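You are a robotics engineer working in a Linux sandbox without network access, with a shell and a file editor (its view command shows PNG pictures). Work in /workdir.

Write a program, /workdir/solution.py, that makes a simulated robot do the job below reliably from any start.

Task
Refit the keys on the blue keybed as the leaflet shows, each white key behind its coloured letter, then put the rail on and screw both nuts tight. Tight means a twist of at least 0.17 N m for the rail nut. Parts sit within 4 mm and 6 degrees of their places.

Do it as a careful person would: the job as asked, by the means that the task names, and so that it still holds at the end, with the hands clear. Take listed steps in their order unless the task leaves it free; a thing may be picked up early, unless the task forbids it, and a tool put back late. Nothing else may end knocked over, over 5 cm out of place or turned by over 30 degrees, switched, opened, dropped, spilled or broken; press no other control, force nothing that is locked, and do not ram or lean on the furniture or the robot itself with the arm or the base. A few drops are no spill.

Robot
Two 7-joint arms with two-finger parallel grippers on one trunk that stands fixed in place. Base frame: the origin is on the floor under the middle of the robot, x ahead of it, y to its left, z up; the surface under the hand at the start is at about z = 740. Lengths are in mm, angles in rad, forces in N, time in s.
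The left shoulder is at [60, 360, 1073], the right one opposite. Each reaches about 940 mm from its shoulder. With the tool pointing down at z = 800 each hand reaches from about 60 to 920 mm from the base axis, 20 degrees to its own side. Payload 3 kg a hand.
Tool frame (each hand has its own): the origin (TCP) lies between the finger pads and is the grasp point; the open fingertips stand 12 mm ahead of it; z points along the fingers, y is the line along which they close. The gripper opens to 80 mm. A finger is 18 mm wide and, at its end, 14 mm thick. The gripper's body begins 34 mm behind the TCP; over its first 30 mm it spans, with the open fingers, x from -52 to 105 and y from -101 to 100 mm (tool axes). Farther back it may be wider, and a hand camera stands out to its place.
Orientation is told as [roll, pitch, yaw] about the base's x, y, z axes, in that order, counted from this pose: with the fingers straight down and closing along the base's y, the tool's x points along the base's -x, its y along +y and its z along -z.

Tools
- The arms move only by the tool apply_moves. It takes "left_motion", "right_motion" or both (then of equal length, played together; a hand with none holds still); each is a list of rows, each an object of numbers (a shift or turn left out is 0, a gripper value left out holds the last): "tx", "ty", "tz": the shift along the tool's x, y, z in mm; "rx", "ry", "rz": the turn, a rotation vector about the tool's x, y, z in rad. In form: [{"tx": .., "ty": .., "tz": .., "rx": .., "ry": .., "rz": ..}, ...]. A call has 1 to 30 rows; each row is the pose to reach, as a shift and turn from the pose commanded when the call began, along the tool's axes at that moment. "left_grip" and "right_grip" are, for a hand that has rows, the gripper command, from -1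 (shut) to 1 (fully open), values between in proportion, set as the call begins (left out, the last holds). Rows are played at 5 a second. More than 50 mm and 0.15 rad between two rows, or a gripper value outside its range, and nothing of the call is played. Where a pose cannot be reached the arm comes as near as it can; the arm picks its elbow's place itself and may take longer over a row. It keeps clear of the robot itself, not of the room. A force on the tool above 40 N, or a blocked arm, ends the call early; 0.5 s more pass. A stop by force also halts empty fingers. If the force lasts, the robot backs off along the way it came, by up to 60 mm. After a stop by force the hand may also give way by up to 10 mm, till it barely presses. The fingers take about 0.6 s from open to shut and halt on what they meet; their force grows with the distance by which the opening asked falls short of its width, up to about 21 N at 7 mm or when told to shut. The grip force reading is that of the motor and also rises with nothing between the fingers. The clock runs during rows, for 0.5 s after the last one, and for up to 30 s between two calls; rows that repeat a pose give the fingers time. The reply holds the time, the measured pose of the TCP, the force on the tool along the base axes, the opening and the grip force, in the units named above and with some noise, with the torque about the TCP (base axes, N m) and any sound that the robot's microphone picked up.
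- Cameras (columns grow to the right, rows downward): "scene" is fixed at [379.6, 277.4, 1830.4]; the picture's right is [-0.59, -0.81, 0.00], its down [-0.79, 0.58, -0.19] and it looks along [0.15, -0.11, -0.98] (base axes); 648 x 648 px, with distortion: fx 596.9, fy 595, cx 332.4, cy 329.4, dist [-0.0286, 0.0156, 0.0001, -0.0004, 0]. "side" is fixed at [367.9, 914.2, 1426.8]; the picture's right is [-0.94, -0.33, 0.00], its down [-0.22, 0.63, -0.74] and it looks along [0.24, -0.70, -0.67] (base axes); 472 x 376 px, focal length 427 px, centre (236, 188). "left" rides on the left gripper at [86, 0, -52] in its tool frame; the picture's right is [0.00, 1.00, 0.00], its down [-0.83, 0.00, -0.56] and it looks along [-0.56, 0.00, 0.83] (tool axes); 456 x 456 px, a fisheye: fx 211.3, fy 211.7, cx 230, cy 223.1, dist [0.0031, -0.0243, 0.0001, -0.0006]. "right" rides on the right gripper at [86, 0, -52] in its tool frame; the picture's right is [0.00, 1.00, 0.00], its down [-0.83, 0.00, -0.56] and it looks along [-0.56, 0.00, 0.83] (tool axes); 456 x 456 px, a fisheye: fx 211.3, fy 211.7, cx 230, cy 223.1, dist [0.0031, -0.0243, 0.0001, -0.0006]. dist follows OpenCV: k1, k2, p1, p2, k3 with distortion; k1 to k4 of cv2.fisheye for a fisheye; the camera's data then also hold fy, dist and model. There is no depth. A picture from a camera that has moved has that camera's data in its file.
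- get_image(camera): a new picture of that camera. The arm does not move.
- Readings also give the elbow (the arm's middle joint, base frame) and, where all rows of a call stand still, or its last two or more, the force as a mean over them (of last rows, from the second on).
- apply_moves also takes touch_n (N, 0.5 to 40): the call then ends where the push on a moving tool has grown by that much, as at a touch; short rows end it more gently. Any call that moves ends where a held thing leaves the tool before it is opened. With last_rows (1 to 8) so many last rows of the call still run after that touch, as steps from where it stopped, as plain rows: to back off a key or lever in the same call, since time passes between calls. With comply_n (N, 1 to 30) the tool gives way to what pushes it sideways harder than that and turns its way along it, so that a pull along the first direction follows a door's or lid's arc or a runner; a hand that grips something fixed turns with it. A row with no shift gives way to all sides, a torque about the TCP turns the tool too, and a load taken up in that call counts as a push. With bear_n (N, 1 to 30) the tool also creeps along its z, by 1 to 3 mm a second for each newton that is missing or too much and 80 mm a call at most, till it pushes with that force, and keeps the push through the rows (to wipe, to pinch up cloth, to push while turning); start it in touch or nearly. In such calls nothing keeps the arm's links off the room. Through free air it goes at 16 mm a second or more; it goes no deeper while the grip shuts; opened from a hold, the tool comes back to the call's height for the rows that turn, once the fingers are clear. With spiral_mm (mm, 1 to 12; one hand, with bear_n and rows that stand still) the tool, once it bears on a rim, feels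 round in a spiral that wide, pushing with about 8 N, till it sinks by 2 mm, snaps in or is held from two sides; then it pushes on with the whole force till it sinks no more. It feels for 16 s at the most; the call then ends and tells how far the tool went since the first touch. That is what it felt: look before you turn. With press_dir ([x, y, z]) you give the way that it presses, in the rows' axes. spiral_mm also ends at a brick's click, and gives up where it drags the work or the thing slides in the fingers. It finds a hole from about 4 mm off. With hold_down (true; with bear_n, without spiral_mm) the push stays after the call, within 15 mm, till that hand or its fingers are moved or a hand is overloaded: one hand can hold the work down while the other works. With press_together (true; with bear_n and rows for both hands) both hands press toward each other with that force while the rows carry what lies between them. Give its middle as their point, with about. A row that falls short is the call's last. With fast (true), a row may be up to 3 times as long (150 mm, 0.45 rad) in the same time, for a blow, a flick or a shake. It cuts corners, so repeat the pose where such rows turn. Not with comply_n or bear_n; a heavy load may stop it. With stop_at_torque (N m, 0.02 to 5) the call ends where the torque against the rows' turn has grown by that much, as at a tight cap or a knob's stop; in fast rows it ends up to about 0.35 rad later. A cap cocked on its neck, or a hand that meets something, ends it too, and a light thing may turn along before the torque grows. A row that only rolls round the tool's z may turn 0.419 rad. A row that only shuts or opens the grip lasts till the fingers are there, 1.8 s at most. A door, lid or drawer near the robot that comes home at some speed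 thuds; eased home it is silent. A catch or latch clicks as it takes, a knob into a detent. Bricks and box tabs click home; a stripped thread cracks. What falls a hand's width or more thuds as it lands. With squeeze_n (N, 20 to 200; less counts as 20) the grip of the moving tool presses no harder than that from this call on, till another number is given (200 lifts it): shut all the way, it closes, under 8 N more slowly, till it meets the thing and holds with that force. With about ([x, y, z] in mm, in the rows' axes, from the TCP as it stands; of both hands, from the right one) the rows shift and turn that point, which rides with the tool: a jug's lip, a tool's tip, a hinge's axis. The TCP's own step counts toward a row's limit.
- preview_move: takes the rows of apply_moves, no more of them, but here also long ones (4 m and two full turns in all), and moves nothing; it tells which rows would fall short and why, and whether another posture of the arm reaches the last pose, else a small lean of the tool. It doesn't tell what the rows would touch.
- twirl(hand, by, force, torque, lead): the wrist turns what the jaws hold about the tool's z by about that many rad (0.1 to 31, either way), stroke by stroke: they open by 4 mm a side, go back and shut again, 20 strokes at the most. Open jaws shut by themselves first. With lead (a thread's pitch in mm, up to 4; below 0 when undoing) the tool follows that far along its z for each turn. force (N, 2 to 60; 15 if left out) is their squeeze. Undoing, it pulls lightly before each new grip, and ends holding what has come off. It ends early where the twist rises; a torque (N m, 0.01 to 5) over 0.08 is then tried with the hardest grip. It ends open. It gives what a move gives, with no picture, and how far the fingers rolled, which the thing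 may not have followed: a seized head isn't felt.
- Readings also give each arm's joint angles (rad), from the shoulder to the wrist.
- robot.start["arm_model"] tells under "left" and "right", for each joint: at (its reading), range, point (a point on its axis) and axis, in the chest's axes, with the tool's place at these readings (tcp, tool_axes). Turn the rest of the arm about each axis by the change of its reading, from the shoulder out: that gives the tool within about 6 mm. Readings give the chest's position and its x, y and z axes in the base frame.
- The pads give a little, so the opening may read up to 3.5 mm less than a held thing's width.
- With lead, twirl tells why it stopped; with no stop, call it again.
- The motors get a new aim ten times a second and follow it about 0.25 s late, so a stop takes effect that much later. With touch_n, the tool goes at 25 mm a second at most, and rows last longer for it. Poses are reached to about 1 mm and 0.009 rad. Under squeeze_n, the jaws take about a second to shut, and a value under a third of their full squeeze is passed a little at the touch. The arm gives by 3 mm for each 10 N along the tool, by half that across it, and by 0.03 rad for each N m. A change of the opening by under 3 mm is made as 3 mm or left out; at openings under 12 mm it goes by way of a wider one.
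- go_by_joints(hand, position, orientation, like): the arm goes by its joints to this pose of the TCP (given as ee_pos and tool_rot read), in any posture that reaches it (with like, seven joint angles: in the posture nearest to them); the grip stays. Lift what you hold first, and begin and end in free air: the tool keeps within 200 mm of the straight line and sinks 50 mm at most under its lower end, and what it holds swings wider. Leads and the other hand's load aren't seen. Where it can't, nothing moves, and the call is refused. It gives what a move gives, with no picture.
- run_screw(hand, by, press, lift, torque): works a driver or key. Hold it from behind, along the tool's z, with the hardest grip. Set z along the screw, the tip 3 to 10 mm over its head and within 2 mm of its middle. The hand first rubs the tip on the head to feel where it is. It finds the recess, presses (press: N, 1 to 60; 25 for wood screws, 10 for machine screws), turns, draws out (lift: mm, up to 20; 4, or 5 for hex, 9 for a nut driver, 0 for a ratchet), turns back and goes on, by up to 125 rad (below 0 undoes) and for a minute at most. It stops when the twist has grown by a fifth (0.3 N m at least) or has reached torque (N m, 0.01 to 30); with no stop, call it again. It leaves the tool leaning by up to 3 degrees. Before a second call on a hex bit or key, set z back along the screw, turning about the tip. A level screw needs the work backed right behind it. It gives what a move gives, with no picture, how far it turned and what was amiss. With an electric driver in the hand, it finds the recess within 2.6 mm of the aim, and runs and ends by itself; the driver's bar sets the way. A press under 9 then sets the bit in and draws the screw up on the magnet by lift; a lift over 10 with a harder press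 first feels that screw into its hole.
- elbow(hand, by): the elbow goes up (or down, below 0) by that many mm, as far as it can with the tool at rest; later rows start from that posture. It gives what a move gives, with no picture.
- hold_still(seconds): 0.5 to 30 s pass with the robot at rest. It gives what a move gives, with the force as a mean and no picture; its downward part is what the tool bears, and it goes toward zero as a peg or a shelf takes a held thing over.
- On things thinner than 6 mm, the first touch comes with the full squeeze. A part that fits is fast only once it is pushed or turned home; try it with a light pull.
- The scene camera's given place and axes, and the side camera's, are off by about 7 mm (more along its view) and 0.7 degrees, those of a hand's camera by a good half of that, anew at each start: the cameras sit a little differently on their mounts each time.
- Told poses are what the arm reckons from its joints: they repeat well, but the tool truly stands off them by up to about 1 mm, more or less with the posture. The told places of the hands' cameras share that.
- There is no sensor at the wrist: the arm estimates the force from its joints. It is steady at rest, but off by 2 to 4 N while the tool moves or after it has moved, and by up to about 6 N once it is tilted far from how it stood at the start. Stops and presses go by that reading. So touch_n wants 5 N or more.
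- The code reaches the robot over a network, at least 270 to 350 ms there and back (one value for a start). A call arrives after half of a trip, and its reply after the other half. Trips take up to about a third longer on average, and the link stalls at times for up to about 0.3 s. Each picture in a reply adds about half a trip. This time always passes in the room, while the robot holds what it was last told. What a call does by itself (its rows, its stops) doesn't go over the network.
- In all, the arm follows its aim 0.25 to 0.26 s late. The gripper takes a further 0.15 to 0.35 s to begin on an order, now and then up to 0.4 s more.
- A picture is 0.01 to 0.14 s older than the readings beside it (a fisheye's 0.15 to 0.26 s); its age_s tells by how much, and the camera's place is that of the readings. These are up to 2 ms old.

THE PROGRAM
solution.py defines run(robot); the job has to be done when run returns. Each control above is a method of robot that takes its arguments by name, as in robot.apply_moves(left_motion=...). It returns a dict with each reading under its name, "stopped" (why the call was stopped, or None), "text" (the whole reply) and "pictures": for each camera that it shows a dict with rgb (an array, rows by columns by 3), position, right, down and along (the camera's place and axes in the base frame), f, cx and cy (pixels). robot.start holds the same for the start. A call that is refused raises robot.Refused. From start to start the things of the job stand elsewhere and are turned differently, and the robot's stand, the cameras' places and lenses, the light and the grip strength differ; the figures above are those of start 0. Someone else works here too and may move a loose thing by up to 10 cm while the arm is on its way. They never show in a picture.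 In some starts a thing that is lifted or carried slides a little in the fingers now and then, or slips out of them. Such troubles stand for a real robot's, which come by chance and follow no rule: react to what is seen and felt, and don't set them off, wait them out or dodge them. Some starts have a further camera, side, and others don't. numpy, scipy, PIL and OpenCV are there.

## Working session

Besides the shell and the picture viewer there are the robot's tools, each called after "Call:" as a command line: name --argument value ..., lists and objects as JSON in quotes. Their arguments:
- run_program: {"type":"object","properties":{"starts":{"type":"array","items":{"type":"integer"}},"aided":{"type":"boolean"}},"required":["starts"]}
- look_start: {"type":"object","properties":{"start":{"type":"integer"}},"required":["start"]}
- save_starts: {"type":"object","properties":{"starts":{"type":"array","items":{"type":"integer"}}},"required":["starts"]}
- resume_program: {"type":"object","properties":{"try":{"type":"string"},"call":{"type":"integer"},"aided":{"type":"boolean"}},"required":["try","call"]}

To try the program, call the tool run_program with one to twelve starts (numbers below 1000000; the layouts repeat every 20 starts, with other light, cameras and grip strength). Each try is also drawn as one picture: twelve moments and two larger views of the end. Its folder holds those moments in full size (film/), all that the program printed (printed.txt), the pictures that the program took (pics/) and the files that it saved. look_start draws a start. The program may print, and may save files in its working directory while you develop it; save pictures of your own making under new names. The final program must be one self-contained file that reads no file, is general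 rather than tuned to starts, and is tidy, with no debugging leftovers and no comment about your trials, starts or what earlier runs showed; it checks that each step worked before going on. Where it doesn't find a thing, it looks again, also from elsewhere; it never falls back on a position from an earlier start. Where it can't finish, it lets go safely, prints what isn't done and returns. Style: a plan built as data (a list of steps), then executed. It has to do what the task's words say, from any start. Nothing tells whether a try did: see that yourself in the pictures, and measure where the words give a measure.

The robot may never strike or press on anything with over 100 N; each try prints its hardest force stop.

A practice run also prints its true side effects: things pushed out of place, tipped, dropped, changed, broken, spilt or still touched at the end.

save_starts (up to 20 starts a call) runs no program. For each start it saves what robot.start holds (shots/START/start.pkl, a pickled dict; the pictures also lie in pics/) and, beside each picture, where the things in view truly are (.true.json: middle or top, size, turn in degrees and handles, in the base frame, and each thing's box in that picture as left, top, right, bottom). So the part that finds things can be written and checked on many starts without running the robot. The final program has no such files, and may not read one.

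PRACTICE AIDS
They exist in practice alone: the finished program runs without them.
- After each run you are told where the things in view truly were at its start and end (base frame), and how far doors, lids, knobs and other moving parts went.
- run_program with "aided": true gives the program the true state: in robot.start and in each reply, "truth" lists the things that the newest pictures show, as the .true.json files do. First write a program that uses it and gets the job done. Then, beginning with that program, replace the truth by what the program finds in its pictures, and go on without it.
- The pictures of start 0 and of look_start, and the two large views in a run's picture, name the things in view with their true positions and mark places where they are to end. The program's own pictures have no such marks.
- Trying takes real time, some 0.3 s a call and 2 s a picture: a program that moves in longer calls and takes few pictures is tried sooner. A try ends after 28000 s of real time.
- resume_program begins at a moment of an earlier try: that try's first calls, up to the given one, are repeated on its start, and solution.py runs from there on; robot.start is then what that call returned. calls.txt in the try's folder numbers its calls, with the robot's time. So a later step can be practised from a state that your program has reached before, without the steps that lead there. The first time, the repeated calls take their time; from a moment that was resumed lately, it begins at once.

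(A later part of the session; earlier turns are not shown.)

```bash
cd /workdir; cat src/f_job.py
```

```text
# ---------------------------------------------------------------- the job

LOOK_HEIGHT = 115.0  # of the tool over the table: the fingertips clear the studs
CARRY_HEIGHT = 46.0  # of a carried part's underside: it clears any key that lies on a mat
NUT_TORQUES = 0.23, 0.3, 0.19  # N m: to run a nut down, to pull it up, and to prove it where the grip slips first
EVERYWHERE = 'everywhere'


class Job:
    def __init__(self, robot):
        self.robot, self.bench = robot, Bench()
        self.arms = [Arm(robot, name) for name in ('left', 'right')]
        self.done, self.attempt = set(), 0
        self.doubted = None  # the point at which to look again if there is trouble
        self.balked = []  # the points at which the fingers met something unknown

    # -- getting about

    def other(self, arm):
        return self.arms[arm is self.arms[0]]

    def go(self, arm, target, opening=None):
        """Go to a pose over all that is on the table, no higher than needed, bending toward the robot if that helps."""
        solids, ways = self.bench.solids(), []
        load = carry(np.linalg.inv(arm.place), arm.load(opening).skin())
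        floor = self.bench.level + (CARRY_HEIGHT if arm.held else LOOK_HEIGHT - FINGERTIP - 3)
        for early, late in ((0, 0), (0, 55), (55, 0), (55, 55), (110, 0), (0, 110), (110, 110)):
            corners = [arm.place, pose(-early) @ arm.place, pose(-late) @ target, target]
            corners = [corner for corner, needed in zip(corners, (True, early, late, True)) if needed]
            flat = [at_height(corner, 0) for corner in corners]
            places = flat[:1] + [place for leg in zip(flat, flat[1:]) for place in arm.between(*leg, 10)]
            points = np.vstack([carry(place, load) for place in places])
            z = max(floor - points[:, 2].min(), solids.lift(points, 8), min(arm.place[2, 3], target[2, 3]))
            ways.append((z + 0.2 * (early + late), [raised(corner, max(0, z - corner[2, 3])) for corner in corners]))
            if z < max(floor - points[:, 2].min(), min(arm.place[2, 3], target[2, 3])) + 10:
                break
        way = min(ways, key=lambda way: way[0])[1]
        if opening is not None and way[0][2, 3] > arm.place[2, 3] + 3:
            arm.move(way.pop(0))
        stops = [place for before, place in zip([arm.place] + way, way + [target]) if np.abs(place - before).max() > 1e-3]
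        arm.move(*stops or [target], opening=opening, pace=20 if arm.held else 45)

    def park(self, arm):
        if not arm.parked:
            place = tool_pose(400, 560 * arm.side, TABLE + 280)
            self.go(arm, place, None if arm.held else 80)
            if arm.elbow_drift() > 60:
                arm.raise_elbow()
            if arm.is_wound_up() and not arm.held:
                arm.untangle()
                self.go(arm, place)
            arm.parked = True

    def travel(self, arm, target, opening=80):
        """Bring an empty hand to a pose, with the other arm out of the way."""
        self.park(self.other(arm))
        self.go(arm, target, opening)

    # -- looking

    def view_from(self, arm, place):
        """A picture from a pose, or from the nearest one that is in reach and has room."""
        solids, inward = self.bench.solids(), arm.inward(place)
        changes = sorted(grid(range(0, 400, 10), np.arange(-5, 6) * 0.2), key=lambda change: change[0] + 200 * abs(change[1]))
        places = (pose(*inward * way) @ place @ pose(rz=turn) for way, turn in changes)
        places = (place for place in places if arm.spare(place) > 25 and solids.gap(Thing(hand_shape(80), place)) > 12)
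        self.travel(arm, first(places, 'there is no place to look from'))
        return arm.look()

    def nearest_arm(self, point):
        return max(self.arms, key=lambda arm: min(arm.spare(tool_pose(*point)), 100) + 30 * (not arm.parked))

    def views_around(self, point):
        arm = self.nearest_arm(point)
        return [self.view_from(arm, tool_pose(point[0] + dx, point[1] + dy, self.bench.level + z, yaw))
                for dx, dy, z, yaw in ((10, 85, 150, -0.7), (-50, 0, 190, 0), (10, -85, 150, 0.7))]

    def view_of_bed(self, x, y=25, arm=None):
        place = self.bench.bed.place @ tool_pose(x, y, LOOK_HEIGHT, np.pi / 2)
        return self.view_from(arm if arm and arm.spare(place) > 25 else self.nearest_arm(place[:3, 3]), place)

    def sweep(self):
        """Pictures of the bed and of the table on both sides of it, from varied places and angles."""
        x, y = self.bench.bed.place[:2, 3] + ((0, 70, -40)[self.attempt // 2 % 3], 0)
        stations = ((0, 420, 190, 0, 0), (-50, 310, 160, 0.35, 1.2), (-10, 270, 190, 0, 0),
                    (-30, 130, 210, 0, 0), (-60, 100, 160, -0.35, -1.3), (-60, 0, 160, 0, -0.5))
        return [self.view_from(arm, tool_pose(x + dx, y + arm.side * dy, TABLE + z, arm.side * yaw, 0, arm.side * roll))
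                for arm in self.arms[::-1] for dx, dy, z, roll, yaw in stations]

    def spot_bed(self):
        """Get the rough places of bed and leaflet: from the room's camera, or else from the hands held high."""
        for arm in self.arms:
            self.park(arm)
        if self.attempt == 0:
            views = [View(self.robot.get_image(camera='scene')['pictures']['scene'], Camera())]
        else:
            views = [self.view_from(arm, tool_pose(420 + 20 * self.attempt, arm.side * y, TABLE + 330))
                     for arm in self.arms for y in (300, 60)]
        for camera in {view.camera for view in views}:
            camera.balance(views)
        places = TopView(views, (300, -600), (1000, 600)).search(Thing(BED, pose(z=TABLE)), 1)
        if not places:
            raise Trouble('the keybed is not to be seen')
        self.bench.bed.place = places[0]
        return views

    def survey(self, _):
        bench = self.bench
        overviews = self.spot_bed()
        views, middle = self.sweep(), bench.bed.place[:2, 3]
        for arm in self.arms:
            arm.camera.balance(views)
        if not bench.find_bed(views, middle, 200, calibrate=True):
            raise Trouble('the keybed is not where it seemed to be')
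        bench.find_leaflet(overviews + views)
        bench.loose = []
        bench.find_loose(views, middle - (330, 640), middle + (290, 640))
        bench.calibrate(views)
        print('survey', bench.bed.place[:3, 3].round(1), round(heading(bench.bed.place), 3), [a.camera.error.round(3) for a in self.arms], 'missing', [s.kind for s in bench.missing()])  #D

    def review_bed(self):
        """Look at the bed from both sides: where it stands, and which parts sit on it."""
        bench = self.bench
        views = [self.view_of_bed(x) for x in (-65, 65)]
        if not bench.track(bench.bed, views, BED_NUDGED):
            middle = bench.bed.place[:3, 3]
            if not bench.find_bed(self.views_around(middle), middle[:2], 260):
                raise Trouble('the keybed is not to be seen')
            views = [self.view_of_bed(x) for x in (-65, 65)]
            bench.track(bench.bed, views, BED_NUDGED)
        bench.review(views)
        return views

    def look_again(self, point=None):
        """Bring up to date what is known around a point, or of the whole table."""
        bench, views = self.bench, []
        print('  look again', point)  #D
        middle, size = (bench.bed.place[:2, 3], np.array([330, 640])) if point is None else (point[:2], np.array([260, 260]))
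        near_bed = np.linalg.norm(bench.bed.place[:2, 3] - middle) < 220
        if near_bed:
            views = self.review_bed()
            if not bench.missing() and np.linalg.norm(bench.bed.place[:2, 3] - middle) < 110:
                return
        views += self.sweep() if point is None else self.views_around(point)
        for thing in list(bench.loose):
            if (np.abs(thing.place[:2, 3] - middle) < size - 40).all() and not bench.track(thing, views, NUDGED):
                if thing.evidence < -5 or np.linalg.norm(thing.place[:2, 3] - middle) < 100:
                    bench.loose.remove(thing)
        hunches = bench.find_loose(views, middle - size, middle + size, fallen=True)
        if point is None:
            for hunch in hunches[:3]:
                if hunch.shape in bench.missing():
                    self.look_again(hunch.middle)
            if bench.missing():
                bench.spurned = []

    def find(self, shape):
        """The loose things of a shape. Any that lie on the bed come first, and then alone."""
        bench = self.bench
        things = [thing for thing in bench.loose if thing.shape is shape]
        if not things:
            self.doubted = EVERYWHERE
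            raise Trouble('the part is not to be seen')
        return [thing for thing in things if bench.on_bed(thing)] or things

    def see_bed(self, views):
        if not self.bench.track(self.bench.bed, views, BED_NUDGED):
            self.doubted = self.bench.bed.place[:3, 3]
            raise Trouble('the keybed is not where it was')

    # -- taking and putting down

    def has_room(self, solids, tool, opening, room):
        """Whether the hand keeps so much room at a pose, also from the table and the trays."""
        bench, hand = self.bench, Thing(hand_shape(round(opening)), tool)
        body, skin = carry(tool, hand.shape.solid[4].corners), hand.skin()
        return (body[:, 2].min() > bench.level + 14 + room and skin[:, 2].min() > bench.level + min(room, 1)
                and solids.gap(hand, room + 1) > room and not bench.in_tray(skin))

    def opening_for(self, solids, tool, width, room):
        return next((width + play for play in (14, 9, 5) if self.has_room(solids, tool, width + play, room)), None)

    def clear(self, thing, found, rooms=(4, 1.5)):
        """Those grasps that leave room for the hand, the roomy ones first."""
        solids = self.bench.solids(but=thing)
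        for room, grasp in itertools.product(rooms, found):
            tool = grasp.start @ grasp.hold.tool
            if all(np.linalg.norm(tool[:3, 3] - point) > 14 for point in self.balked):
                if self.opening_for(solids, tool, grasp.hold.width, room):
                    yield grasp

    def pick(self, thing, grasp, refuge):
        arm, hold, bench = grasp.arm, grasp.hold, self.bench
        before = thing.place  #D
        self.doubted = thing.place[:3, 3]
        tool = grasp.start @ hold.tool
        self.travel(arm, at_height(tool, max(bench.level + LOOK_HEIGHT, tool[2, 3] + 60)))
        if not bench.track(thing, [arm.look()], NUDGED):
            bench.spurn(thing)
            raise Trouble('the part is not where it was')
        print('  pick', arm.name, 'moved', offset(before, thing.place).round(3), 'match', round(thing.match, 2), 'hold', offset(DOWN, hold.tool).round(2), 'spare', round(arm.spare(tool)))  #D
        start = min(twins(thing.shape, levelled(thing)), key=lambda twin: np.abs(twin - grasp.start)[:3, :3].sum())
        tool = start @ hold.tool
        openings = (self.opening_for(bench.solids(but=thing), tool, hold.width, room) for room in (1.5, 0))
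        opening = first(filter(None, openings), 'there is no room for the fingers')
        arm.move(tool @ pose(z=-35), opening=opening)
        left = arm.feel(tool)
        if not bench.track(thing, [arm.look()], NUDGED) or miss(thing, start) > 6:
            raise Trouble('the part is not between the fingers')
        print('  between', offset(start, thing.place).round(3), round(thing.match, 2))  #D
        self.balked.append(tool[:3, 3])
        if left > 2:
            raise Trouble('the fingers met something beside the part')
        thing.place = start @ pose(y=offset(start, thing.place)[1])
        arm.close_on(thing, hold)
        bench.loose.remove(thing)
        arm.refuge, self.balked = refuge, []

    def put_down(self, arm):
        """Set the held part on the free place that was chosen for it, by touch."""
        self.go(arm, raised(arm.refuge, 20) @ arm.hold.tool)
        arm.feel(raised(arm.refuge, -12) @ arm.hold.tool)
        self.doubted = arm.refuge[:3, 3]
        self.bench.loose.append(arm.let_go(9))

    # -- getting a part ready that cannot be fitted from where it lies

    def free_places(self, thing):
        """Level poses for a thing on bare mat or table, from which an arm can take it to its seat."""
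        bench, seats, choices = self.bench, self.bench.seats(thing.shape), seating_holds(thing.shape, self.bench)
        middle = (thing.place[:3, 3] + seats[0][:3, 3]) / 2 - (90, 0, 0)
        view = self.view_from(self.nearest_arm(middle), tool_pose(middle[0] + 20, middle[1], bench.level + 220))
        top, solids = TopView([view], middle[:2] - 340, middle[:2] + 340), bench.solids(but=thing)
        length = np.ptp(thing.shape.corners[:, 1])
        footprint = grid(np.linspace(-24, 24, 7), np.linspace(-10 - length / 2, 10 + length / 2, 20), [0])
        spots = sorted(grid(*[np.arange(-240, 241, 16)] * 2), key=np.linalg.norm)
        for (dx, dy), (paint, height), quarter in itertools.product(spots, (('mat', 9), ('wood', 0)), range(4)):
            place = pose(middle[0] + dx, middle[1] + dy, bench.level + height, rz=quarter * np.pi / 2)
            points = carry(place, footprint)
            if top.paint_at(paint, points).min() > 0.25 and solids.distance(points + (0, 0, 10)).min() > 5:
                onward = grasps(self.arms, Thing(thing.shape, place), choices, seats)
                if any(grasp.cost < 17 for grasp in itertools.islice(self.clear(thing, onward[:10], [6]), 1)):
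                    yield place

    def passes(self, thing, grasp):
        """The ways to pass a part that lies rolled over into the other hand, which takes it from its top."""
        giver, taker = grasp.arm, self.other(grasp.arm)
        hands = {play: Solids([Thing(hand_shape(round(grasp.hold.width + play)), grasp.hold.tool)]) for play in (0, 12)}
        for hold in holds(thing.shape, 0, True):
            hold = hold._replace(tool=pose(rz=np.pi / 2 * (thing.shape is NUT)) @ hold.tool)  # on a nut the fingers cross
            room = min(hand.gap(Thing(hand_shape(round(hold.width + play)), hold.tool), 10) for play, hand in hands.items())
            if room > (1.5 if thing.shape is NUT else 9):
                tools = (grasp.hold.tool, hold.tool)[::giver.side]
                costs = [(sum(strain(arm, place @ tool) for arm, tool in zip(self.arms, tools)), place)
                         for place in meetings(tools, (520, 0, self.bench.level + 230))]
                cost, place = min(costs, key=lambda choice: choice[0])
                if cost < np.inf:
                    yield taker, hold, place

    def hand_over(self, giver, taker, hold, place):
        thing = giver.held
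        self.doubted = place[:3, 3]
        self.go(giver, place @ giver.hold.tool)
        taker.move(thing.place @ hold.tool @ pose(z=-150), thing.place @ hold.tool @ pose(z=-45), opening=hold.width + 14)
        seen = Thing(thing.shape, thing.place)
< truncated lines 266-361 >
...ve it, or the neighbour that hems it in."""
        own = Solids([thing])
        neighbours = [other for other in self.bench.loose if other is not thing and own.gap(other, 30) < 25]
        if not (self.tip_over(thing) or self.carry_aside(thing) or self.drag(thing)
                or any(map(self.carry_aside, sorted(neighbours, key=own.gap)))):
            self.bench.spurn(thing)
            self.doubted, self.balked = thing.middle, []
            raise Trouble('the part cannot be taken where it lies')

    # -- fitting

    def see_held(self, arm):
        """Find the held part and the bed in one picture, so that the camera's errors drop out."""
        thing, view = arm.held, arm.look()
        expected, bed_before = thing.place, self.bench.bed.place  #D
        self.bench.loose.append(thing)
        try:
            self.bench.track(thing, [view], IN_HAND)
            self.see_bed([view])
        finally:
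            self.bench.loose.remove(thing)
        print('  held', offset(expected, thing.place).round(3), round(thing.match, 2), 'bed', offset(bed_before, self.bench.bed.place).round(3), round(self.bench.bed.match, 2))  #D
        if thing.match < 0.35:
            raise Trouble('the part is not to be seen in the fingers')
        arm.hold = arm.hold._replace(tool=np.linalg.inv(thing.place) @ arm.place)

    def line_up(self, arm, hover):
        """Bring the held part to a pose over the bed, going by what the hand's camera shows."""
        # A black key's front end is hard to tell from its dark slot, but shows well over the white keys.
        viewed = pose(y=-14 * (arm.held.shape is BLACK)) @ hover
        for _ in range(3):
            self.go(arm, self.bench.bed.place @ viewed @ arm.hold.tool)
            self.see_held(arm)
            if miss(arm.held, self.bench.bed.place @ viewed) < 2.5:
                break

    def lower(self, arm, seat):
        """Lower the held part over its pins or studs, as far as the fingers may go."""
        bed, shape = self.bench.bed, arm.held.shape
        on_studs = shape in (RAIL, NUT)
        hover = raised(seat, STUD_TOP + 9 - seat[2, 3] if on_studs else 29)
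        for shift in ((0, 0), (0, 0), (0, 1.5), (0, -1.5), (1.2, 0), (-1.2, 0)):
            self.line_up(arm, hover)
            aim = bed.place @ pose(*shift)
            arm.settle(aim @ hover @ arm.hold.tool)
            rise = -1.5 if on_studs else release_height(shape, arm.hold) + max(0, TABLE - self.bench.level)
            goal = aim @ raised(seat, rise) @ arm.hold.tool
            arm.feel(goal)
            if on_studs and arm.place[2, 3] - goal[2, 3] > 5:
                arm.search_hole()
            print('  down: rise', round(rise, 1), 'left', offset(goal, arm.place)[:3].round(1), 'z', round(arm.place[2, 3], 1), 'F', arm.reply[arm.name + '_force'])  #D
            if arm.place[2, 3] - goal[2, 3] < (5 if on_studs else 2.5):
                return
            arm.move(at_height(arm.place, (aim @ hover @ arm.hold.tool)[2, 3]))
        raise Trouble('the part does not go onto its pins')

    def see_seated(self, arm, name):
        """Look from aside whether a part sits on its seat, and whether the others still do."""
        bench, x = self.bench, PARTS[name].seat[0, 3]
        aside = 72 if PARTS[name].shape is BLACK else 45
        views = [self.view_of_bed(np.clip(x - aside * np.sign(x), -70, 70), arm=arm)]
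        self.see_bed(views)
        seated = bench.sits(name, views)
        print('  seated', seated, bench.last, 'bed', round(bench.bed.match, 2))  #D
        if not seated:
            raise Trouble('the part is not seen to sit on its seat')
        others = list(bench.fitted)
        bench.set_fitted(name, PARTS[name].seat)
        for other in others:
            if bench.seems_off(other, views):
                raise Trouble(f'{other} seems to have come off its seat')

    def fit_part(self, name):
        bench, shape = self.bench, PARTS[name].shape
        for _ in range(5):
            seats, fitting = bench.seats(shape), seating_holds(shape, bench)
            in_the_way = [thing for thing in bench.loose if bench.on_bed(thing)]
            things = sorted(self.find(shape), key=lambda thing: np.linalg.norm(thing.place[:3, 3] - seats[0][:3, 3]))
            choices = [(grasp, thing) for thing in things if lies_level(thing) and not in_the_way
                       for grasp in itertools.islice(self.clear(thing, grasps(self.arms, thing, fitting, seats)), 1)]
            if choices:
                break
            self.set_aside((in_the_way + things)[0])
        else:
            raise Trouble('the part cannot be brought to its seat')
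        grasp, thing = min(choices, key=lambda choice: choice[0].cost)
        arm, seat = grasp.arm, np.linalg.inv(bench.bed.place) @ easiest(grasp.arm, grasp.hold, seats)[1]
        self.pick(thing, grasp, grasp.start)
        self.lower(arm, seat)
        self.doubted = arm.let_go().place[:3, 3]
        self.see_seated(arm, name)

    def check_fitted(self, _):
        fitted = set(self.bench.fitted)
        self.doubted = self.bench.bed.place[:3, 3]
        self.review_bed()
        if fitted - set(self.bench.fitted):
            raise Trouble('a part is off its seat')

    # -- the nuts

    def over_stud(self, arm, name):
        """The pose in which a hand takes a nut on its stud to turn it."""
        seat = self.bench.fitted.get(name, PARTS[name].seat)
        return tool_pose(*(self.bench.bed.place @ seat)[:3, 3] + (0, 0, 15.5), -0.2 * arm.side)

    def pulls(self, name):
        """The ways to slide the bed by a post till an upright hand can turn freely over its stud, each with its cost."""
        bed, leaflet = self.bench.bed.place, Solids([self.bench.leaflet])
        corners = carry(bed, BED.bodies[0].corners)
        for arm, angle in itertools.product(self.arms, (0, -0.2, 0.2, -0.4, 0.4)):
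            over, direction = raised(self.over_stud(arm, name), -THREAD_LENGTH), pose(rz=angle)[:3, :3] @ (-1, 0, 0)
            ways = (way for way in range(0, 70, 2) if arm.spare(pose(*direction * way) @ over) > SPARE + 5
                    and leaflet.gap(Thing(SWEPT, pose(*direction * way) @ over)) > 4)
            for way in itertools.islice(ways, 1):
                # The hand turns as the bed would by itself, and makes up for the give of the arm.
                lever, way = np.cross(over[:3, 3] - bed[:3, 3], direction)[2], way + 4 * (way > 0)
                motion = pose(*over[:3, 3] + direction * way, rz=way * lever / (150 ** 2 + lever ** 2)) @ pose(*-over[:3, 3])
                shifts = carry(motion, corners) - corners
                yield np.linalg.norm(shifts.mean(axis=0)) + np.abs(shifts[:, 1]).max(), arm, motion

    def draw_bed_near(self, _):
        """Where a stud is out of an upright hand's reach, pull the bed a little nearer by that post."""
        bench = self.bench
        for name in ('left nut', 'right nut') * 2:
            cost, arm, motion = first(sorted(self.pulls(name), key=lambda pull: pull[0]), 'a stud is out of reach')
            if cost < 1:
                continue
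            self.see_bed([self.view_of_bed(0, arm=arm)])
            before = bench.bed.place  #D
            post, leaflet = bench.bed.place @ pose(*PARTS[name].seat[:2, 3], POST_TOP + 3), Solids([bench.leaflet])
            grips = [(post @ tool_pose(0, 0, 0, quarter * np.pi / 2, lean), 20 if quarter % 2 else 40)
                     for lean in (0, 0.12, -0.12, 0.24, -0.24, -0.4) for quarter in (1, 3, 0, 2)]
            tool, width = first(((tool, width) for tool, width in grips if arm.spare(tool) > SPARE
                                 and leaflet.gap(Thing(hand_shape(width + 12), tool)) > 8), 'the post is out of reach')
            self.travel(arm, at_height(tool, bench.level + LOOK_HEIGHT), width + 12)
            if arm.feel(tool) > 2:
                raise Trouble('the fingers met something beside the post')
            arm.grip(0)
            print('  pull', name, round(cost), offset(bench.bed.place, motion @ bench.bed.place).round(2), arm.name, arm.opening)  #D
            arm.play(arm.between(arm.place, motion @ arm.place, 5), touch_n=30)
            arm.grip(width + 12)
            bench.bed.place = motion @ bench.bed.place
            views = [self.view_from(arm, tool_pose(*bench.bed.place[:2, 3], bench.level + 160))]
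            if not bench.track(bench.bed, views, BED_UNSURE):
                self.doubted = bench.bed.place[:3, 3]
                raise Trouble('the keybed did not follow')
            print('  pulled', offset(before, bench.bed.place).round(3))  #D

    def see_nut(self, arm, name):
        """Find a nut on its stud. Tells how far it stands over the rail."""
        bench, known = self.bench, self.bench.fitted[name]
        views = [self.view_of_bed(0.55 * known[0, 3], 40, arm)]
        self.see_bed(views)
        nut = Thing(NUT, bench.bed.place @ known)
        bench.set_fitted(name, None)
        seen = bench.track(nut, views, SEATED * (1, 0.5, 2, 1, 1, 1))
        height = offset(bench.bed.place, nut.place)[2]
        bench.set_fitted(name, at_height(known, np.clip(height, RAIL_TOP, RAIL_TOP + THREAD_LENGTH)))
        print('  nut', seen, round(nut.match, 2), offset(bench.bed.place @ PARTS[name].seat, nut.place).round(2))  #D
        if not seen:
            raise Trouble('the nut is not to be seen on its stud')
        return height - RAIL_TOP

    def twirl(self, arm, name, by, torque):
        """Turn a nut down. Tells whether the twist rose to the torque."""
        tool = self.over_stud(arm, name)
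        self.travel(arm, raised(tool, 28), 36)
        arm.settle(raised(tool, 20))
        if arm.feel(tool) > 2:
            raise Trouble('the fingers met something beside the nut')
        arm.read(self.robot.twirl(hand=arm.name, by=by, force=20, torque=torque, lead=THREAD_PITCH))
        print('  twirl', arm.name, torque, 'rose' in arm.reply['text'], round(arm.reply['clock']), arm.reply.get('fingers rolled'), (arm.place[:3, 3] - tool[:3, 3]).round(1), arm.reply[arm.name + '_torque'], [l for l in arm.reply['text'].splitlines() if 'sound' in l or 'heard' in l])  #D
        resisted = 'rose to the torque' in arm.reply['text']
        arm.unwind()
        return resisted

    def tighten(self, name):
        """Run a nut down, pull it up as hard as the fingers can, and make sure that it resists enough."""
        arms = sorted(self.arms, key=lambda arm: (-min(arm.spare(self.over_stud(arm, name)), 40), arm.parked))
        arms = [arm for arm in arms if arm.spare(self.over_stud(arm, name)) > SPARE] or arms[:1]
        arm, (running, final, proof) = arms[self.attempt % len(arms)], NUT_TORQUES
        self.doubted = self.bench.bed.place[:3, 3]
        height, resisted = self.see_nut(arm, name), False
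        for _ in range(5):
            way = 2 * np.pi * np.clip(height, 0, THREAD_LENGTH) / THREAD_PITCH
            resisted = self.twirl(arm, name, min(way + 4, 20), running)
            before, height = height, self.see_nut(arm, name)
            if height < 1.5 and (resisted or before - height < 0.5):
                break
        else:
            raise Trouble('the nut does not go down its thread')
        if not (self.twirl(arm, name, 2, final) or resisted or self.twirl(arm, name, 3, proof)):
            raise Trouble('the nut does not resist enough')

    # -- running the plan

    def recover(self):
        """After trouble: get the hands free and look again where things are in doubt."""
        doubts = [self.doubted]
        for arm in self.arms:
            if arm.tangled:
                arm.untangle()
            if arm.held and arm.opening < arm.hold.width - 7:
                doubts, arm.held = [arm.held.place[:3, 3]], None
            elif arm.held:
                self.park(self.other(arm))
                self.put_down(arm)
                doubts.append(self.bench.bed.place[:3, 3])
        for point in doubts[-1:]:
            self.doubted = point
            if point is not None:
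                self.look_again(None if point is EVERYWHERE else point)

    def is_done(self, step):
        if step.action is Job.fit_part:
            return step.part in self.bench.fitted
        return step in self.done

    def execute(self, plan):
        """Always take the first step that is not done, so that a part which has come off is put back."""
        tries, troubled = dict.fromkeys(plan, 0), False
        while True:
            step = next((step for step in plan if not self.is_done(step)), None)
            if step is None or tries[step] == 10:
                return
            print(step, tries[step], round(max(arm.reply['clock'] for arm in self.arms)))  #D
            self.step = step  #D
            self.attempt, tries[step] = tries[step], tries[step] + 1
            self.bench.lenience = 0.02 * max(0, self.attempt - 2)
            try:
                if troubled:
                    self.recover()
                    troubled = False
                    if step is not next((step for step in plan if not self.is_done(step)), None):
                        continue
                self.doubted = None
                step.action(self, step.part)
                self.done = set(plan[:plan.index(step) + 1])
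            except (Trouble, self.robot.Refused) as trouble:
                print(f'{step.title}: {trouble}')
                troubled = True

    def clear_hands(self):
        """Set down what is still held and take both arms out of the way."""
        for arm in sorted(self.arms, key=lambda arm: arm.held is not None):
            for action in (self.put_down,) * (arm.held is not None) + (self.park,):
                try:
                    action(arm)
                except (Trouble, self.robot.Refused) as trouble:
                    arm.held = None
                    print(f'clear the hands: {trouble}')


class Step(namedtuple('Step', 'title action part')):
    def __str__(self): return self.title  #D


PLAN = [
    Step('find the keybed and the parts', Job.survey, None),
    Step('have the keybed within reach', Job.draw_bed_near, None),
    *[Step(f'fit the white key {note}', Job.fit_part, note) for note in WHITE_NOTES],
    *[Step(f'fit the black key {note}', Job.fit_part, note) for note in BLACK_NOTES],
    Step('check the keys', Job.check_fitted, None),
    Step('put the rail on', Job.fit_part, 'rail'),
    Step('put the left nut on', Job.fit_part, 'left nut'),
    Step('put the right nut on', Job.fit_part, 'right nut'),
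    Step('screw the left nut tight', Job.tighten, 'left nut'),
    Step('screw the right nut tight', Job.tighten, 'right nut'),
    Step('check all parts', Job.check_fitted, None),
]


def run(robot):
    np.set_printoptions(precision=3, suppress=True, linewidth=200)  #D
    job = Job(robot)
    job.execute(PLAN)
    job.clear_hands()
    left = [step.title for step in PLAN if not job.is_done(step)]
    print('Not done: ' + '; '.join(left) if left else 'Done.')
```

```bash
cd /workdir; sed -n 258,366p src/f_job.py
```

```text
                    yield taker, hold, place

    def hand_over(self, giver, taker, hold, place):
        thing = giver.held
        self.doubted = place[:3, 3]
        self.go(giver, place @ giver.hold.tool)
        taker.move(thing.place @ hold.tool @ pose(z=-150), thing.place @ hold.tool @ pose(z=-45), opening=hold.width + 14)
        seen = Thing(thing.shape, thing.place)
        self.bench.track(seen, [taker.look()], IN_HAND[[2, 1, 0, 4, 4, 3]] + NUDGED)
        print('  meet', offset(thing.place, seen.place).round(3), round(seen.match, 2))  #D
        try:
            if taker.feel(seen.place @ hold.tool) > 2.5:
                raise Trouble('the hands did not meet')
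            taker.close_on(seen, hold)
        except Trouble:
            taker.move(taker.place @ pose(z=-120))
            raise
        taker.refuge = giver.refuge
        giver.let_go(10)
        giver.move(giver.place @ pose(z=-120))
        self.park(giver)

    def carry_aside(self, thing):
        """Bring a thing to a free place, upright. Tells whether there was a way."""
        found = itertools.islice(self.clear(thing, grasps(self.arms, thing)), 150)
        if roll_of(thing)[0]:
            ways = ((grasp, *way) for grasp in found for way in itertools.islice(self.passes(thing, grasp), 3))
            ways = list(itertools.islice(ways, 15))
        else:
            ways = [(grasp, grasp.arm, grasp.hold, None) for grasp in found]
        solids = self.bench.solids(but=thing)
        for place in itertools.islice(self.free_places(thing), 40 if ways else 0):
            for grasp, arm, hold, meeting in ways:
                cost, goal = easiest(arm, hold, twins(thing.shape, place))
                if cost < np.inf and self.opening_for(solids, goal @ hold.tool, hold.width, 4):
                    print('  aside to', goal[:3, 3], round(heading(goal), 2), 'quarters', roll_of(thing), arm.name, offset(DOWN, hold.tool).round(2))  #D
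                    self.pick(thing, grasp, goal if arm is grasp.arm else grasp.start)
                    if arm is not grasp.arm:
                        self.hand_over(grasp.arm, arm, hold, meeting)
                        arm.refuge = goal
                    self.put_down(arm)
                    return True
        return False

    def stroke(self, thing, points, shift, press=0.0):
        """Set shut fingertips at one of some points and move them level. Tells whether there was a way."""
        solids, yaw = self.bench.solids(but=thing), np.arctan2(shift[1], shift[0])
        tools = [tool_pose(*point, yaw + quarter * np.pi / 2, lean) @ pose(z=-FINGERTIP)
                 for point in points for quarter in range(4) for lean in (0, 0.25, -0.25, -0.5)]
        choices = [(strain(arm, tool) + strain(arm, pose(*shift) @ tool) + np.linalg.norm(tool[:3, 3] - points[0]) / 8,
                    arm, tool) for arm in self.arms for tool in tools]
        for cost, arm, tool in sorted(choices, key=lambda choice: choice[0]):
            if cost < np.inf and all(self.has_room(solids, pose(*way) @ tool, 0, 2) for way in np.linspace(0, shift, 5)):
                print('  stroke', arm.name, offset(DOWN, tool).round(2), shift.round(), press)  #D
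                self.doubted = thing.middle + shift / 2
                self.travel(arm, raised(tool, 30), 0)
                arm.feel(raised(tool, -2 * press))
                start = raised(arm.place, -press)
                arm.play([start] * 2 + arm.between(start, pose(*shift) @ start, 6), touch_n=20)
                print('  stroked', offset(start, arm.place).round(2), arm.reply[arm.name + '_force'])  #D
                arm.move(raised(arm.place, 30))
                thing.place = pose(*shift) @ thing.place
                self.look_again(self.doubted)
                return True
        return False

    def tip_over(self, thing):
        """Push a nut that stands on its rim over onto its boss. Tells whether there was one, and a way."""
        if thing.shape is not NUT or abs(thing.place[2, 2]) > 0.85:
            return False
        way = unit(thing.place[:3, 2] * (-1, -1, 0))
        start = np.r_[thing.middle[:2], thing.skin()[:, 2].max() - 6] - 29 * way
        return self.stroke(thing, [start], 36 * way)

    def slides(self, thing, direction):
        """The shortest shift in a direction, if any, after which the fingers have room at one of a thing's ends."""
        bench, solids = self.bench, self.bench.solids(but=thing)
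        ends = [hold for hold in holds(thing.shape, roll_of(thing)[0], True)
                if abs(hold.tool[1, 3]) > thing.shape.corners[:, 1].max() - 20]
        touch, under = min(solids.gap(thing), 0), np.r_[thing.middle[:2], thing.skin()[:, 2].min()]
        for shift in np.arange(8, 150, 8)[:, None] * direction:
            moved = Thing(thing.shape, pose(*shift) @ thing.place)
            falls = under[2] > bench.level + 14 and solids.distance(np.array([under + shift]))[0] > 10
            if falls or solids.gap(moved) < touch - 3 or bench.in_tray(moved.skin()) > bench.in_tray(thing.skin()):
                return
            if any(self.clear(thing, grasps(self.arms, moved, ends), [4])):
                yield shift + 8 * direction
                return

    def drag(self, thing):
        """Slide a thing under the fingertips to where it can be taken. Tells whether there was a way."""
        along, own = thing.place[:3, 1], Solids([thing])
        directions = [unit(along * (way, way, 0)) for way in (1, -1)]
        directions += [(self.bench.bed.place @ pose(rz=eighth * np.pi / 4))[:3, 0] for eighth in range(8)]
        if lies_level(thing) and thing.shape is not NUT:  # dragged sideways, it would fall over
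            directions = [direction for direction in directions if abs(direction @ along) > 0.9]
        shifts = [shift for direction in directions for shift in self.slides(thing, direction)]
        points = [thing.middle + along * share * thing.shape.corners[:, 1].max() for share in (0, 0.35, -0.35, 0.7, -0.7)]
        points = [point + UP * own.lift(point[None], 0) for point in points]
        return any(self.stroke(thing, points, shift, 2.5)
                   for shift in sorted(shifts, key=lambda shift: 2 * np.linalg.norm(shift) - abs(shift @ along)))

    def set_aside(self, thing):
        """Take one step toward having a thing upright and free: move it, or the neighbour that hems it in."""
        own = Solids([thing])
        neighbours = [other for other in self.bench.loose if other is not thing and own.gap(other, 30) < 25]
        if not (self.tip_over(thing) or self.carry_aside(thing) or self.drag(thing)
                or any(map(self.carry_aside, sorted(neighbours, key=own.gap)))):
            self.bench.spurn(thing)
```

```bash
cd /workdir; cat src/d_bench.py; cat dev/x_lie.py; cat dev/t37.py; cat build.py
```

```text
# ---------------------------------------------------------------- what lies where

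TABLE = 740.0
GOOD_MATCH = {'bed': 0.48, 'white': 0.64, 'black': 0.56, 'rail': 0.6, 'nut': 0.55, 'leaflet': 0.4}
LEAST_EVIDENCE = {'white': 20, 'black': 14, 'rail': 20, 'nut': 7}
LAYERS = {'white': 0, 'black': 0, 'rail': 1, 'nut': 2}
# Doubts: how far a thing may be off along and about its own axes.
UNSURE = np.array([5, 5, 4, 0.015, 0.015, 0.05])
NUDGED = np.array([2, 2, 0.7, 0.004, 0.01, 0.015])
TUMBLED = np.array([6, 6, 8, 0.1, 0.2, 0.07])
IN_HAND = np.array([0.5, 3, 2, 0.04, 0.01, 0.005])
SEATED = np.array([0.5, 1, 1.5, 0.015, 0.01, 0.005])
LEAFLET_UNSURE = np.array([45, 45, 0, 0, 0, 0.13])
BED_UNSURE = np.array([6, 6, 0.3, 0.002, 0.002, 0.04])
BED_NUDGED = np.array([1.5, 1.5, 0.5, 0.001, 0.001, 0.01])


def well_seen(thing, lenience=0.0):
    return thing.match > GOOD_MATCH[thing.shape.kind] - lenience


def beyond_doubt(thing):
    return thing.match > 0.85 and thing.evidence > 40


def lying(shape, level, quarters=0):
    """A thing that lies on a level, rolled about its long axis. A nut's fourth lie is to lean on rim and boss."""
    roll = 0.8 if shape is NUT and quarters == 3 else quarters * np.pi / 2
    lowest = carry(pose(ry=roll), shape.corners)[:, 2].min()
    return Thing(shape, pose(z=level - lowest, ry=roll))


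def miss(thing, place):
    """How far a thing's farthest corner is off a pose."""
    corners = thing.shape.corners * ((0, 0, 1) if thing.shape is NUT else 1)
    return min(np.abs(carry(np.linalg.inv(twin) @ thing.place, corners) - corners).max()
               for twin in twins(thing.shape, place))


class Bench:
    """The bed with the parts that are fitted, the leaflet, and the loose parts whose places are known."""

    def __init__(self):
        self.bed = Thing(BED, pose(z=TABLE))
        self.leaflet = Thing(LEAFLET, pose(2000, 0, TABLE))
        self.fitted = {}
        self.loose, self.spurned = [], []
        self.top = None  # the top view of the last search
        self.lenience = 0.0  # by how much a thing that is expected may look worse, when a step is tried again

    @property
    def things(self):
        return [self.bed, self.leaflet] + self.loose

    @property
    def level(self):
        return self.bed.place[2, 3]

    def solids(self, but=None):
        return Solids([thing for thing in self.things if thing is not but])

    def seats(self, shape):
        """The poses that the next part of a shape may take on the bed."""
        name = next(name for name, part in PARTS.items() if part.shape is shape and name not in self.fitted)
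        return twins(shape, self.bed.place @ PARTS[name].seat)

    def set_fitted(self, name, seat):
        """Note where on the bed a part sits; None takes it off."""
        self.fitted.pop(name, None)
        if seat is not None:
            self.fitted[name] = seat
        self.bed.riders = [(PARTS[name].shape, seat) for name, seat in self.fitted.items()]

    def missing(self):
        """The shapes of the parts that are neither fitted nor found."""
        shapes = [part.shape for name, part in PARTS.items() if name not in self.fitted]
        for thing in self.loose:
            shapes.remove(thing.shape)
        return shapes

    def track(self, thing, views, doubt):
        """Fit a thing near its known pose. The pose changes only if the pictures show it there."""
        before, results = thing.place, []
        for coarse in (False, True):
            thing.place = before
            if coarse:
                snap(thing, views, self.things, doubt * 2)
            fit([thing], views, self.things, [doubt], jitter=len(views) > 1)
            results.append((thing.match - 0.1 * coarse, thing.match, thing.evidence, thing.place))
        _, thing.match, thing.evidence, place = max(results, key=lambda result: result[0])
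        seen = well_seen(thing, self.lenience)
        thing.place = place if seen else before
        return seen

    def sits(self, name, views):
        """Whether the pictures show a part on its seat; None where they cannot tell."""
        shape, known = PARTS[name].shape, self.fitted.get(name)
        seat = self.bed.place @ (PARTS[name].seat if known is None else known)
        if shape is BLACK:  # from straight above, its empty slot looks just as dark
            eyes = [carry(np.linalg.inv(seat), view.place[:3, 3]) for view in views]
            views = [view for view, eye in zip(views, eyes) if abs(eye[0]) > 0.5 * (eye[2] - 30)]
        thing = Thing(shape, seat)
        self.set_fitted(name, None)
        fit([thing], views, self.things, [SEATED], reaches=(2.5, 1.5))
        self.set_fitted(name, known)
        self.last = round(thing.match, 2), round(thing.evidence), round(miss(thing, seat), 1)  #D
        if thing.match > 0.53:
            return bool(miss(thing, seat) < 3)
        return False if thing.evidence < -2.5 else None

    def seems_off(self, name, views):
        """Whether the pictures show a fitted part's seat empty. What lies under the rail or a nut cannot leave."""
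        covered = any(LAYERS[PARTS[other].shape.kind] > LAYERS[PARTS[name].shape.kind] for other in self.fitted)
        return not covered and self.sits(name, views) is False

    def review(self, views):
        """Bring up to date which parts are fitted."""
        for name, (shape, seat) in PARTS.items():
            if name in self.fitted:
                if self.seems_off(name, views):
                    print('  review: off', name, self.last)  #D
                    self.set_fitted(name, None)
            elif shape in self.missing() and self.sits(name, views):
                print('  review: on', name, self.last)  #D
                self.set_fitted(name, seat)

    def find_leaflet(self, views):
        """If the pictures do not show where it stands, keep clear of all the room behind the bed."""
        x, y = self.bed.place[:2, 3]
        self.leaflet.place = pose(x + 190, y, self.level)
        if not self.track(self.leaflet, views, LEAFLET_UNSURE / 2):
            self.leaflet.place = pose(x + 145, y, self.level)
        print('leaflet', self.leaflet.place[:3, 3].round(), round(heading(self.leaflet.place), 2), round(self.leaflet.match, 2))  #D

    def find_bed(self, views, middle, radius, calibrate=False):
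        top, before = TopView(views, middle - radius, middle + radius), self.bed.place
        self.bed.place = pose(z=self.level)
        for place in top.search(self.bed, 2):
            self.bed.place = place
            snap(self.bed, views, [], BED_UNSURE)
            fit([self.bed], views, [], [BED_UNSURE], True, calibrate, reaches=(8, 6, 4, 2.5, 1.5))
            print('bed', self.bed.place[:3, 3].round(1), round(self.bed.match, 2))  #D
            if well_seen(self.bed):
                return True
        self.bed.place = before
        return False

    def candidates(self, top, lies, doubt, spare):
        """The poses that the pictures and the laws of rest allow for the missing parts, lying in these ways."""
        missing, solids = self.missing(), self.solids()
        for (height, quarters), shape in itertools.product(lies, dict.fromkeys(missing)):
            if shape is BLACK and quarters == 2:  # it does not stand on its cap
                continue
            things = (Thing(shape, place) for place in top.search(lying(shape, self.level + height, quarters), 40))
            things = (thing for thing in things if self.on_table(thing, top, solids) and not self.buried(thing, 0.5)
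                      and self.afloat(thing, solids) < 12)
            for rough in list(itertools.islice(things, missing.count(shape) + spare)):
                for turn in (0, np.pi) if shape is BLACK or (shape is NUT and quarters % 2) else (0,):
                    thing = Thing(shape, pose(*rough.middle, rz=turn) @ pose(*-rough.middle) @ rough.place)
                    for size in (1, 0.6) if doubt is TUMBLED else (1,):
                        snap(thing, top.views, self.things, doubt * size)
                        fit([thing], top.views, self.things, [doubt * size], reaches=(5, 4, 2.5, 1.5))
                    self.tried.append((thing, height, quarters))  #D
                    if well_seen(thing) and self.on_table(thing, top, solids):
                        if beyond_doubt(thing) or self.afloat(thing, solids) < 4:
                            yield thing

    def find_loose(self, views, low, high, fallen=False):
        """Search the pictures for the missing parts: upright, or if they may have fallen, in any lie and on things.

        Tells what else looked like a missing part, but was seen too poorly to be taken for it.
        """
        self.tried = []  #D
        self.top = top = TopView(views, low, high, self.things)
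        found = list(self.candidates(top, [(6, 0)], UNSURE, 3))
        if fallen and sum(map(beyond_doubt, found)) < len(self.missing()):
            found += self.candidates(top, grid((6,), range(4)), TUMBLED, 2)
            middle = self.bed.place[:2, 3]
            if (middle > low - 100).all() and (middle < high + 100).all():
                top = TopView(views, middle - 240, middle + 240, self.things)
                found += self.candidates(top, grid((22, 38, 54), range(4)), TUMBLED, 1)
        least, hunches = (1 - 5 * self.lenience) * (1 if fallen else 0.3), []
        for thing in found:
            thing.evidence *= 0.4 ** sum(Solids([thing]).distance(point[None])[0] < 10 for point in self.spurned)
        for thing in sorted(found, key=lambda thing: -thing.evidence):
            took = thing.shape in self.missing() and thing.evidence > least * LEAST_EVIDENCE[thing.shape.kind] and not self.buried(thing, 0.1) and not self.at_seat(thing)  #D
            print('  found', took, thing.shape.kind, thing.place[:3, 3].round(), 'roll', round(np.arctan2(-thing.place[2, 0], thing.place[2, 2]), 2), 'pitch', round(thing.place[2, 1], 2), round(thing.evidence), round(thing.match, 2), round(thing.ground, 2))  #D
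            if thing.shape in self.missing() and not self.buried(thing, 0.1) and not self.at_seat(thing):
                if thing.evidence > least * LEAST_EVIDENCE[thing.shape.kind]:
                    self.loose.append(thing)
                elif all(np.linalg.norm(thing.middle - hunch.middle) > 80 for hunch in hunches):
                    hunches.append(thing)
        return hunches

    def spurn(self, thing):
        """Forget a thing that may be a mere likeness, and trust the next find at its place less."""
        self.loose.remove(thing)
        self.spurned.append(thing.middle)

    def in_tray(self, points):
        """Whether any of the points lies within a tray: under the level of its mat, which a narrow rim runs round."""
        rim = [(x + dx, y + dy, self.level + 9) for x, y, _ in points[points[:, 2] < self.level + 7]
               for dx, dy in grid((-6, 6), (-6, 6))]
        return bool(rim) and self.top.paint_at('mat', np.array(rim)).max() > 0.6

    def at_seat(self, thing):
        return any(shape is thing.shape and miss(thing, self.bed.place @ seat) < 4 for shape, seat in PARTS.values())

    def on_bed(self, thing):
        points = carry(np.linalg.inv(self.bed.place), thing.skin())
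        return (np.abs(points[:, :2]) < (112, 100)).all(axis=1).any()

    def on_table(self, thing, top, solids):
        """Whether a thing is in full view, with table, mat or known things round it."""
        skin = thing.skin()
        ring = np.vstack([skin[::4] + step for step in grid((-22, 22), (-22, 22), (0,))])
        ring[:, 2] = skin[:, 2].mean()
        ring = ring[Solids([thing]).distance(ring) > 10]
        ring[:, 2] = self.level + 10
        ground = (top.paint_at('mat', ring) + top.paint_at('wood', ring) > 0.3) | (solids.distance(ring) < 12)
        thing.ground = ground.mean()  #D
        behind = carry(np.linalg.inv(self.leaflet.place), skin.mean(axis=0))
        return (ground.mean() > 0.6 and (behind[0] < 15 or abs(behind[1]) > 210)
                and any(view.shows(skin).mean() > 0.85 for view in top.views))

    def afloat(self, thing, solids):
        """How far a thing is from all that could bear it: a mat, the rail's blocks or a known thing."""
        return min(thing.skin()[:, 2].min() - self.level - (19 if thing.shape is RAIL else 11), solids.gap(thing))

    def buried(self, thing, share):
        """Whether more than a share of a thing lies within known things or under the table's top."""
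        core = carry(thing.place, np.vstack([body.core for body in thing.shape.solid]))
        return np.mean((self.solids().distance(core) < 0) | (core[:, 2] < self.level - 1)) > share

    def calibrate(self, views):
        """Fit all things and the cameras' mounts together."""
        doubts = [BED_UNSURE] + [UNSURE] * len(self.loose)
        fit([self.bed] + self.loose, views, [], doubts, jitter=True, calibrate=True)




# ---- development only: lay parts down awkwardly, to try the recovery
def nearest(job, shape, point):
    return min((t for t in job.bench.loose if t.shape is shape), key=lambda t: np.linalg.norm(t.middle - point))


def right_it(job, shape, point):
    bench = job.bench
    for _ in range(5):
        try:
            things = [t for t in bench.loose if t.shape is shape and not lies_level(t)]
            if shape in bench.missing():
                job.look_again(point); continue
            if not things:
                print('RIGHTED: ' + shape.kind); return
            point = things[0].middle
            job.set_aside(things[0])
        except Trouble as trouble:
            print(f'trouble: {trouble}'); job.recover()
    print('NOT RIGHTED: ' + shape.kind)


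def lean_nut(job, nut):
    bench = job.bench
    choices = [h for h in holds(NUT, 0, True) if abs(h.cost - 1.5) < 0.01 and h.tool[2, 0] < 0]
    grasp = first(job.clear(nut, grasps(job.arms, nut, choices)), 'no grasp')
    place = pose(*nut.place[:3, 3]); arm = grasp.arm
    job.pick(nut, grasp, grasp.start)
    tools = [tool_pose(*place[:2, 3], 0, yaw, -0.68) for yaw in np.arange(12) * np.pi / 6]
    tools = [raised(t, 752 - Thing(NUT, t @ np.linalg.inv(arm.hold.tool)).skin()[:, 2].min()) for t in tools]
    tool = min((t for t in tools if bench.solids().gap(Thing(hand_shape(40), t)) > 4), key=lambda t: strain(arm, t))
    job.go(arm, raised(tool, 15)); arm.feel(tool); print('  tilt', np.arccos(arm.held.place[2, 2]))
    point = arm.let_go(12).middle; job.look_again(point)
    return point


def rim_nut(job, nut):
    u = unit(nut.place[:3, 2] * (1, 1, 0)); yaw = np.arctan2(u[1], u[0]); best = []
    for y in (yaw, yaw + np.pi):
        a = tool_pose(*nut.middle + (0, 0, 5), y); b = tool_pose(*nut.middle + (0, 0, 10), y, -0.7)
        best.append((abs((b @ np.linalg.inv(a) @ nut.place)[2, 2]), a, b))
    _, a, b = min(best, key=lambda c: c[0]); arm = max(job.arms, key=lambda arm: min(arm.spare(a), arm.spare(b)))
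    job.travel(arm, raised(a, 30), 40); arm.feel(a); arm.grip(0); print('  rim grip', arm.opening)
    arm.move(raised(a, 25), raised(b, 20)); arm.feel(b); arm.grip(40); job.bench.loose.remove(nut); job.look_again(nut.middle)
    return nut.middle


def flip_nut(job, nut):
    grasp = first(job.clear(nut, grasps(job.arms, nut)), 'no grasp'); giver, taker = grasp.arm, job.other(grasp.arm)
    place = pose(*nut.place[:3, 3])
    job.pick(nut, grasp, grasp.start)
    over = pose(z=14, ry=np.pi); giver.held.place = giver.held.place @ over
    giver.hold = giver.hold._replace(tool=np.linalg.inv(over) @ giver.hold.tool)
    hold = holds(NUT, 0, True)[0]; hold = hold._replace(tool=pose(rz=heading(giver.hold.tool) + np.pi / 2 - heading(hold.tool)) @ hold.tool)
    tools = (giver.hold.tool, hold.tool)[::giver.side]
    cost, meeting = min(((sum(strain(arm, p @ t) for arm, t in zip(job.arms, tools)), p) for p in meetings(tools, (520, 0, 970))), key=lambda c: c[0])
    track, job.bench.track = job.bench.track, lambda *a: None
    try: job.hand_over(giver, taker, hold, meeting)
    finally: job.bench.track = track
    taker.refuge = easiest(taker, hold, twins(NUT, place))[1]
    job.put_down(taker); point = job.bench.loose.pop().middle; job.look_again(point)
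    return point


def gap_key(job, key, side):
    bench = job.bench
    goal = bench.bed.place @ pose(side * 122, -30, 21)
    grasp = first(job.clear(key, grasps(job.arms, key, holds(BLACK), [goal])), 'no grasp'); arm = grasp.arm
    job.pick(key, grasp, grasp.start)
    job.go(arm, raised(goal, 30) @ arm.hold.tool); arm.feel(raised(goal, 4) @ arm.hold.tool); arm.let_go(30)
    job.look_again(goal[:3, 3]); key = nearest(job, BLACK, goal[:3, 3])
    out = side * bench.bed.place[:3, 0]; room = (carry(np.linalg.inv(bench.bed.place), key.skin())[:, 0] * side).min() - 119.5
    print('  in gap', key.middle.round(), roll_of(key), round(room))
    if room > 4:
        job.stroke(key, [key.middle + UP * Solids([key]).lift(key.middle[None], 0)], -out * (room - 1), 2.5)
    return goal[:3, 3]


def run(robot):
    np.set_printoptions(precision=3, suppress=True, linewidth=200)
    job = Job(robot); job.execute(PLAN[:1]); bench = job.bench
    nut = lambda: min((t for t in bench.loose if t.shape is NUT), key=lambda t: (t.place[2, 2] > 0.9, t.place[0, 3] + abs(t.place[1, 3])))
    def rim():
        lean_nut(job, nut())
        return rim_nut(job, nut()) if not lies_level(nut()) else nut().middle
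    side = 1 if robot.start['left_ee_pos'][0] * 10 % 2 < 1 else -1
    scenes = [('gap', BLACK, lambda: gap_key(job, nearest(job, BLACK, carry(bench.bed.place, (side * 200, -60, 0))), side)),
              ('lean', NUT, lambda: lean_nut(job, nut())), ('rim', NUT, rim), ('flip', NUT, lambda: flip_nut(job, nut()))]
    for name, shape, make in scenes:
        job.step = name
        print('SCENE ' + name)
        try:
            point = make()
            print(f'made {name}: ', [(t.middle.round().tolist(), round(np.arccos(t.place[2, 2]), 2)) for t in bench.loose if not lies_level(t)], len(bench.missing()))
            right_it(job, shape, point)
        except (Trouble, robot.Refused, ValueError) as trouble:
            print(f'scene trouble: {trouble}')
            try: job.recover()
            except Trouble: pass
    job.clear_hands()
# plan set_aside on recorded searches
from fd import *
import mock
class Stop(Exception): pass
for a in sys.argv[1:]:
    run,k=a.split(':'); b,V,new=redo(Rec(run),int(k),2)
    m=mock.Mock(int(run[-2:])%20); job=Job(m); job.bench=b; sol.print=print
    def stop(*a): raise Stop
    job.travel=stop; job.free_places=lambda t:((print('  carry aside'),stop()) for _ in [0])
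    for t in new:
        t0=time.time()
        try: job.set_aside(t)
        except (Stop,Trouble) as e: print('  ->',repr(e),round(time.time()-t0),'s', t.middle.round(), round(heading(t.place),2))
import sys, glob, re
final = 'final' in sys.argv
src = ''.join(open(f).read() for f in sorted(glob.glob('/workdir/src/*.py')))
if final:
    src = ''.join(l for l in src.splitlines(True) if not l.rstrip().endswith('#D'))
    src = re.sub(r'\n{4,}', '\n\n\n', src)
open('/workdir/dev/sol.py', 'w').write(src)
for extra in sys.argv[1:]:
    if extra.endswith('.py'): src += open(extra).read()
if not final: src += open('/workdir/dev/recorder.py').read()
if 'lib' not in sys.argv: open('/workdir/solution.py', 'w').write(src.rstrip() + '\n')
print(len(src.splitlines()), 'lines')
```

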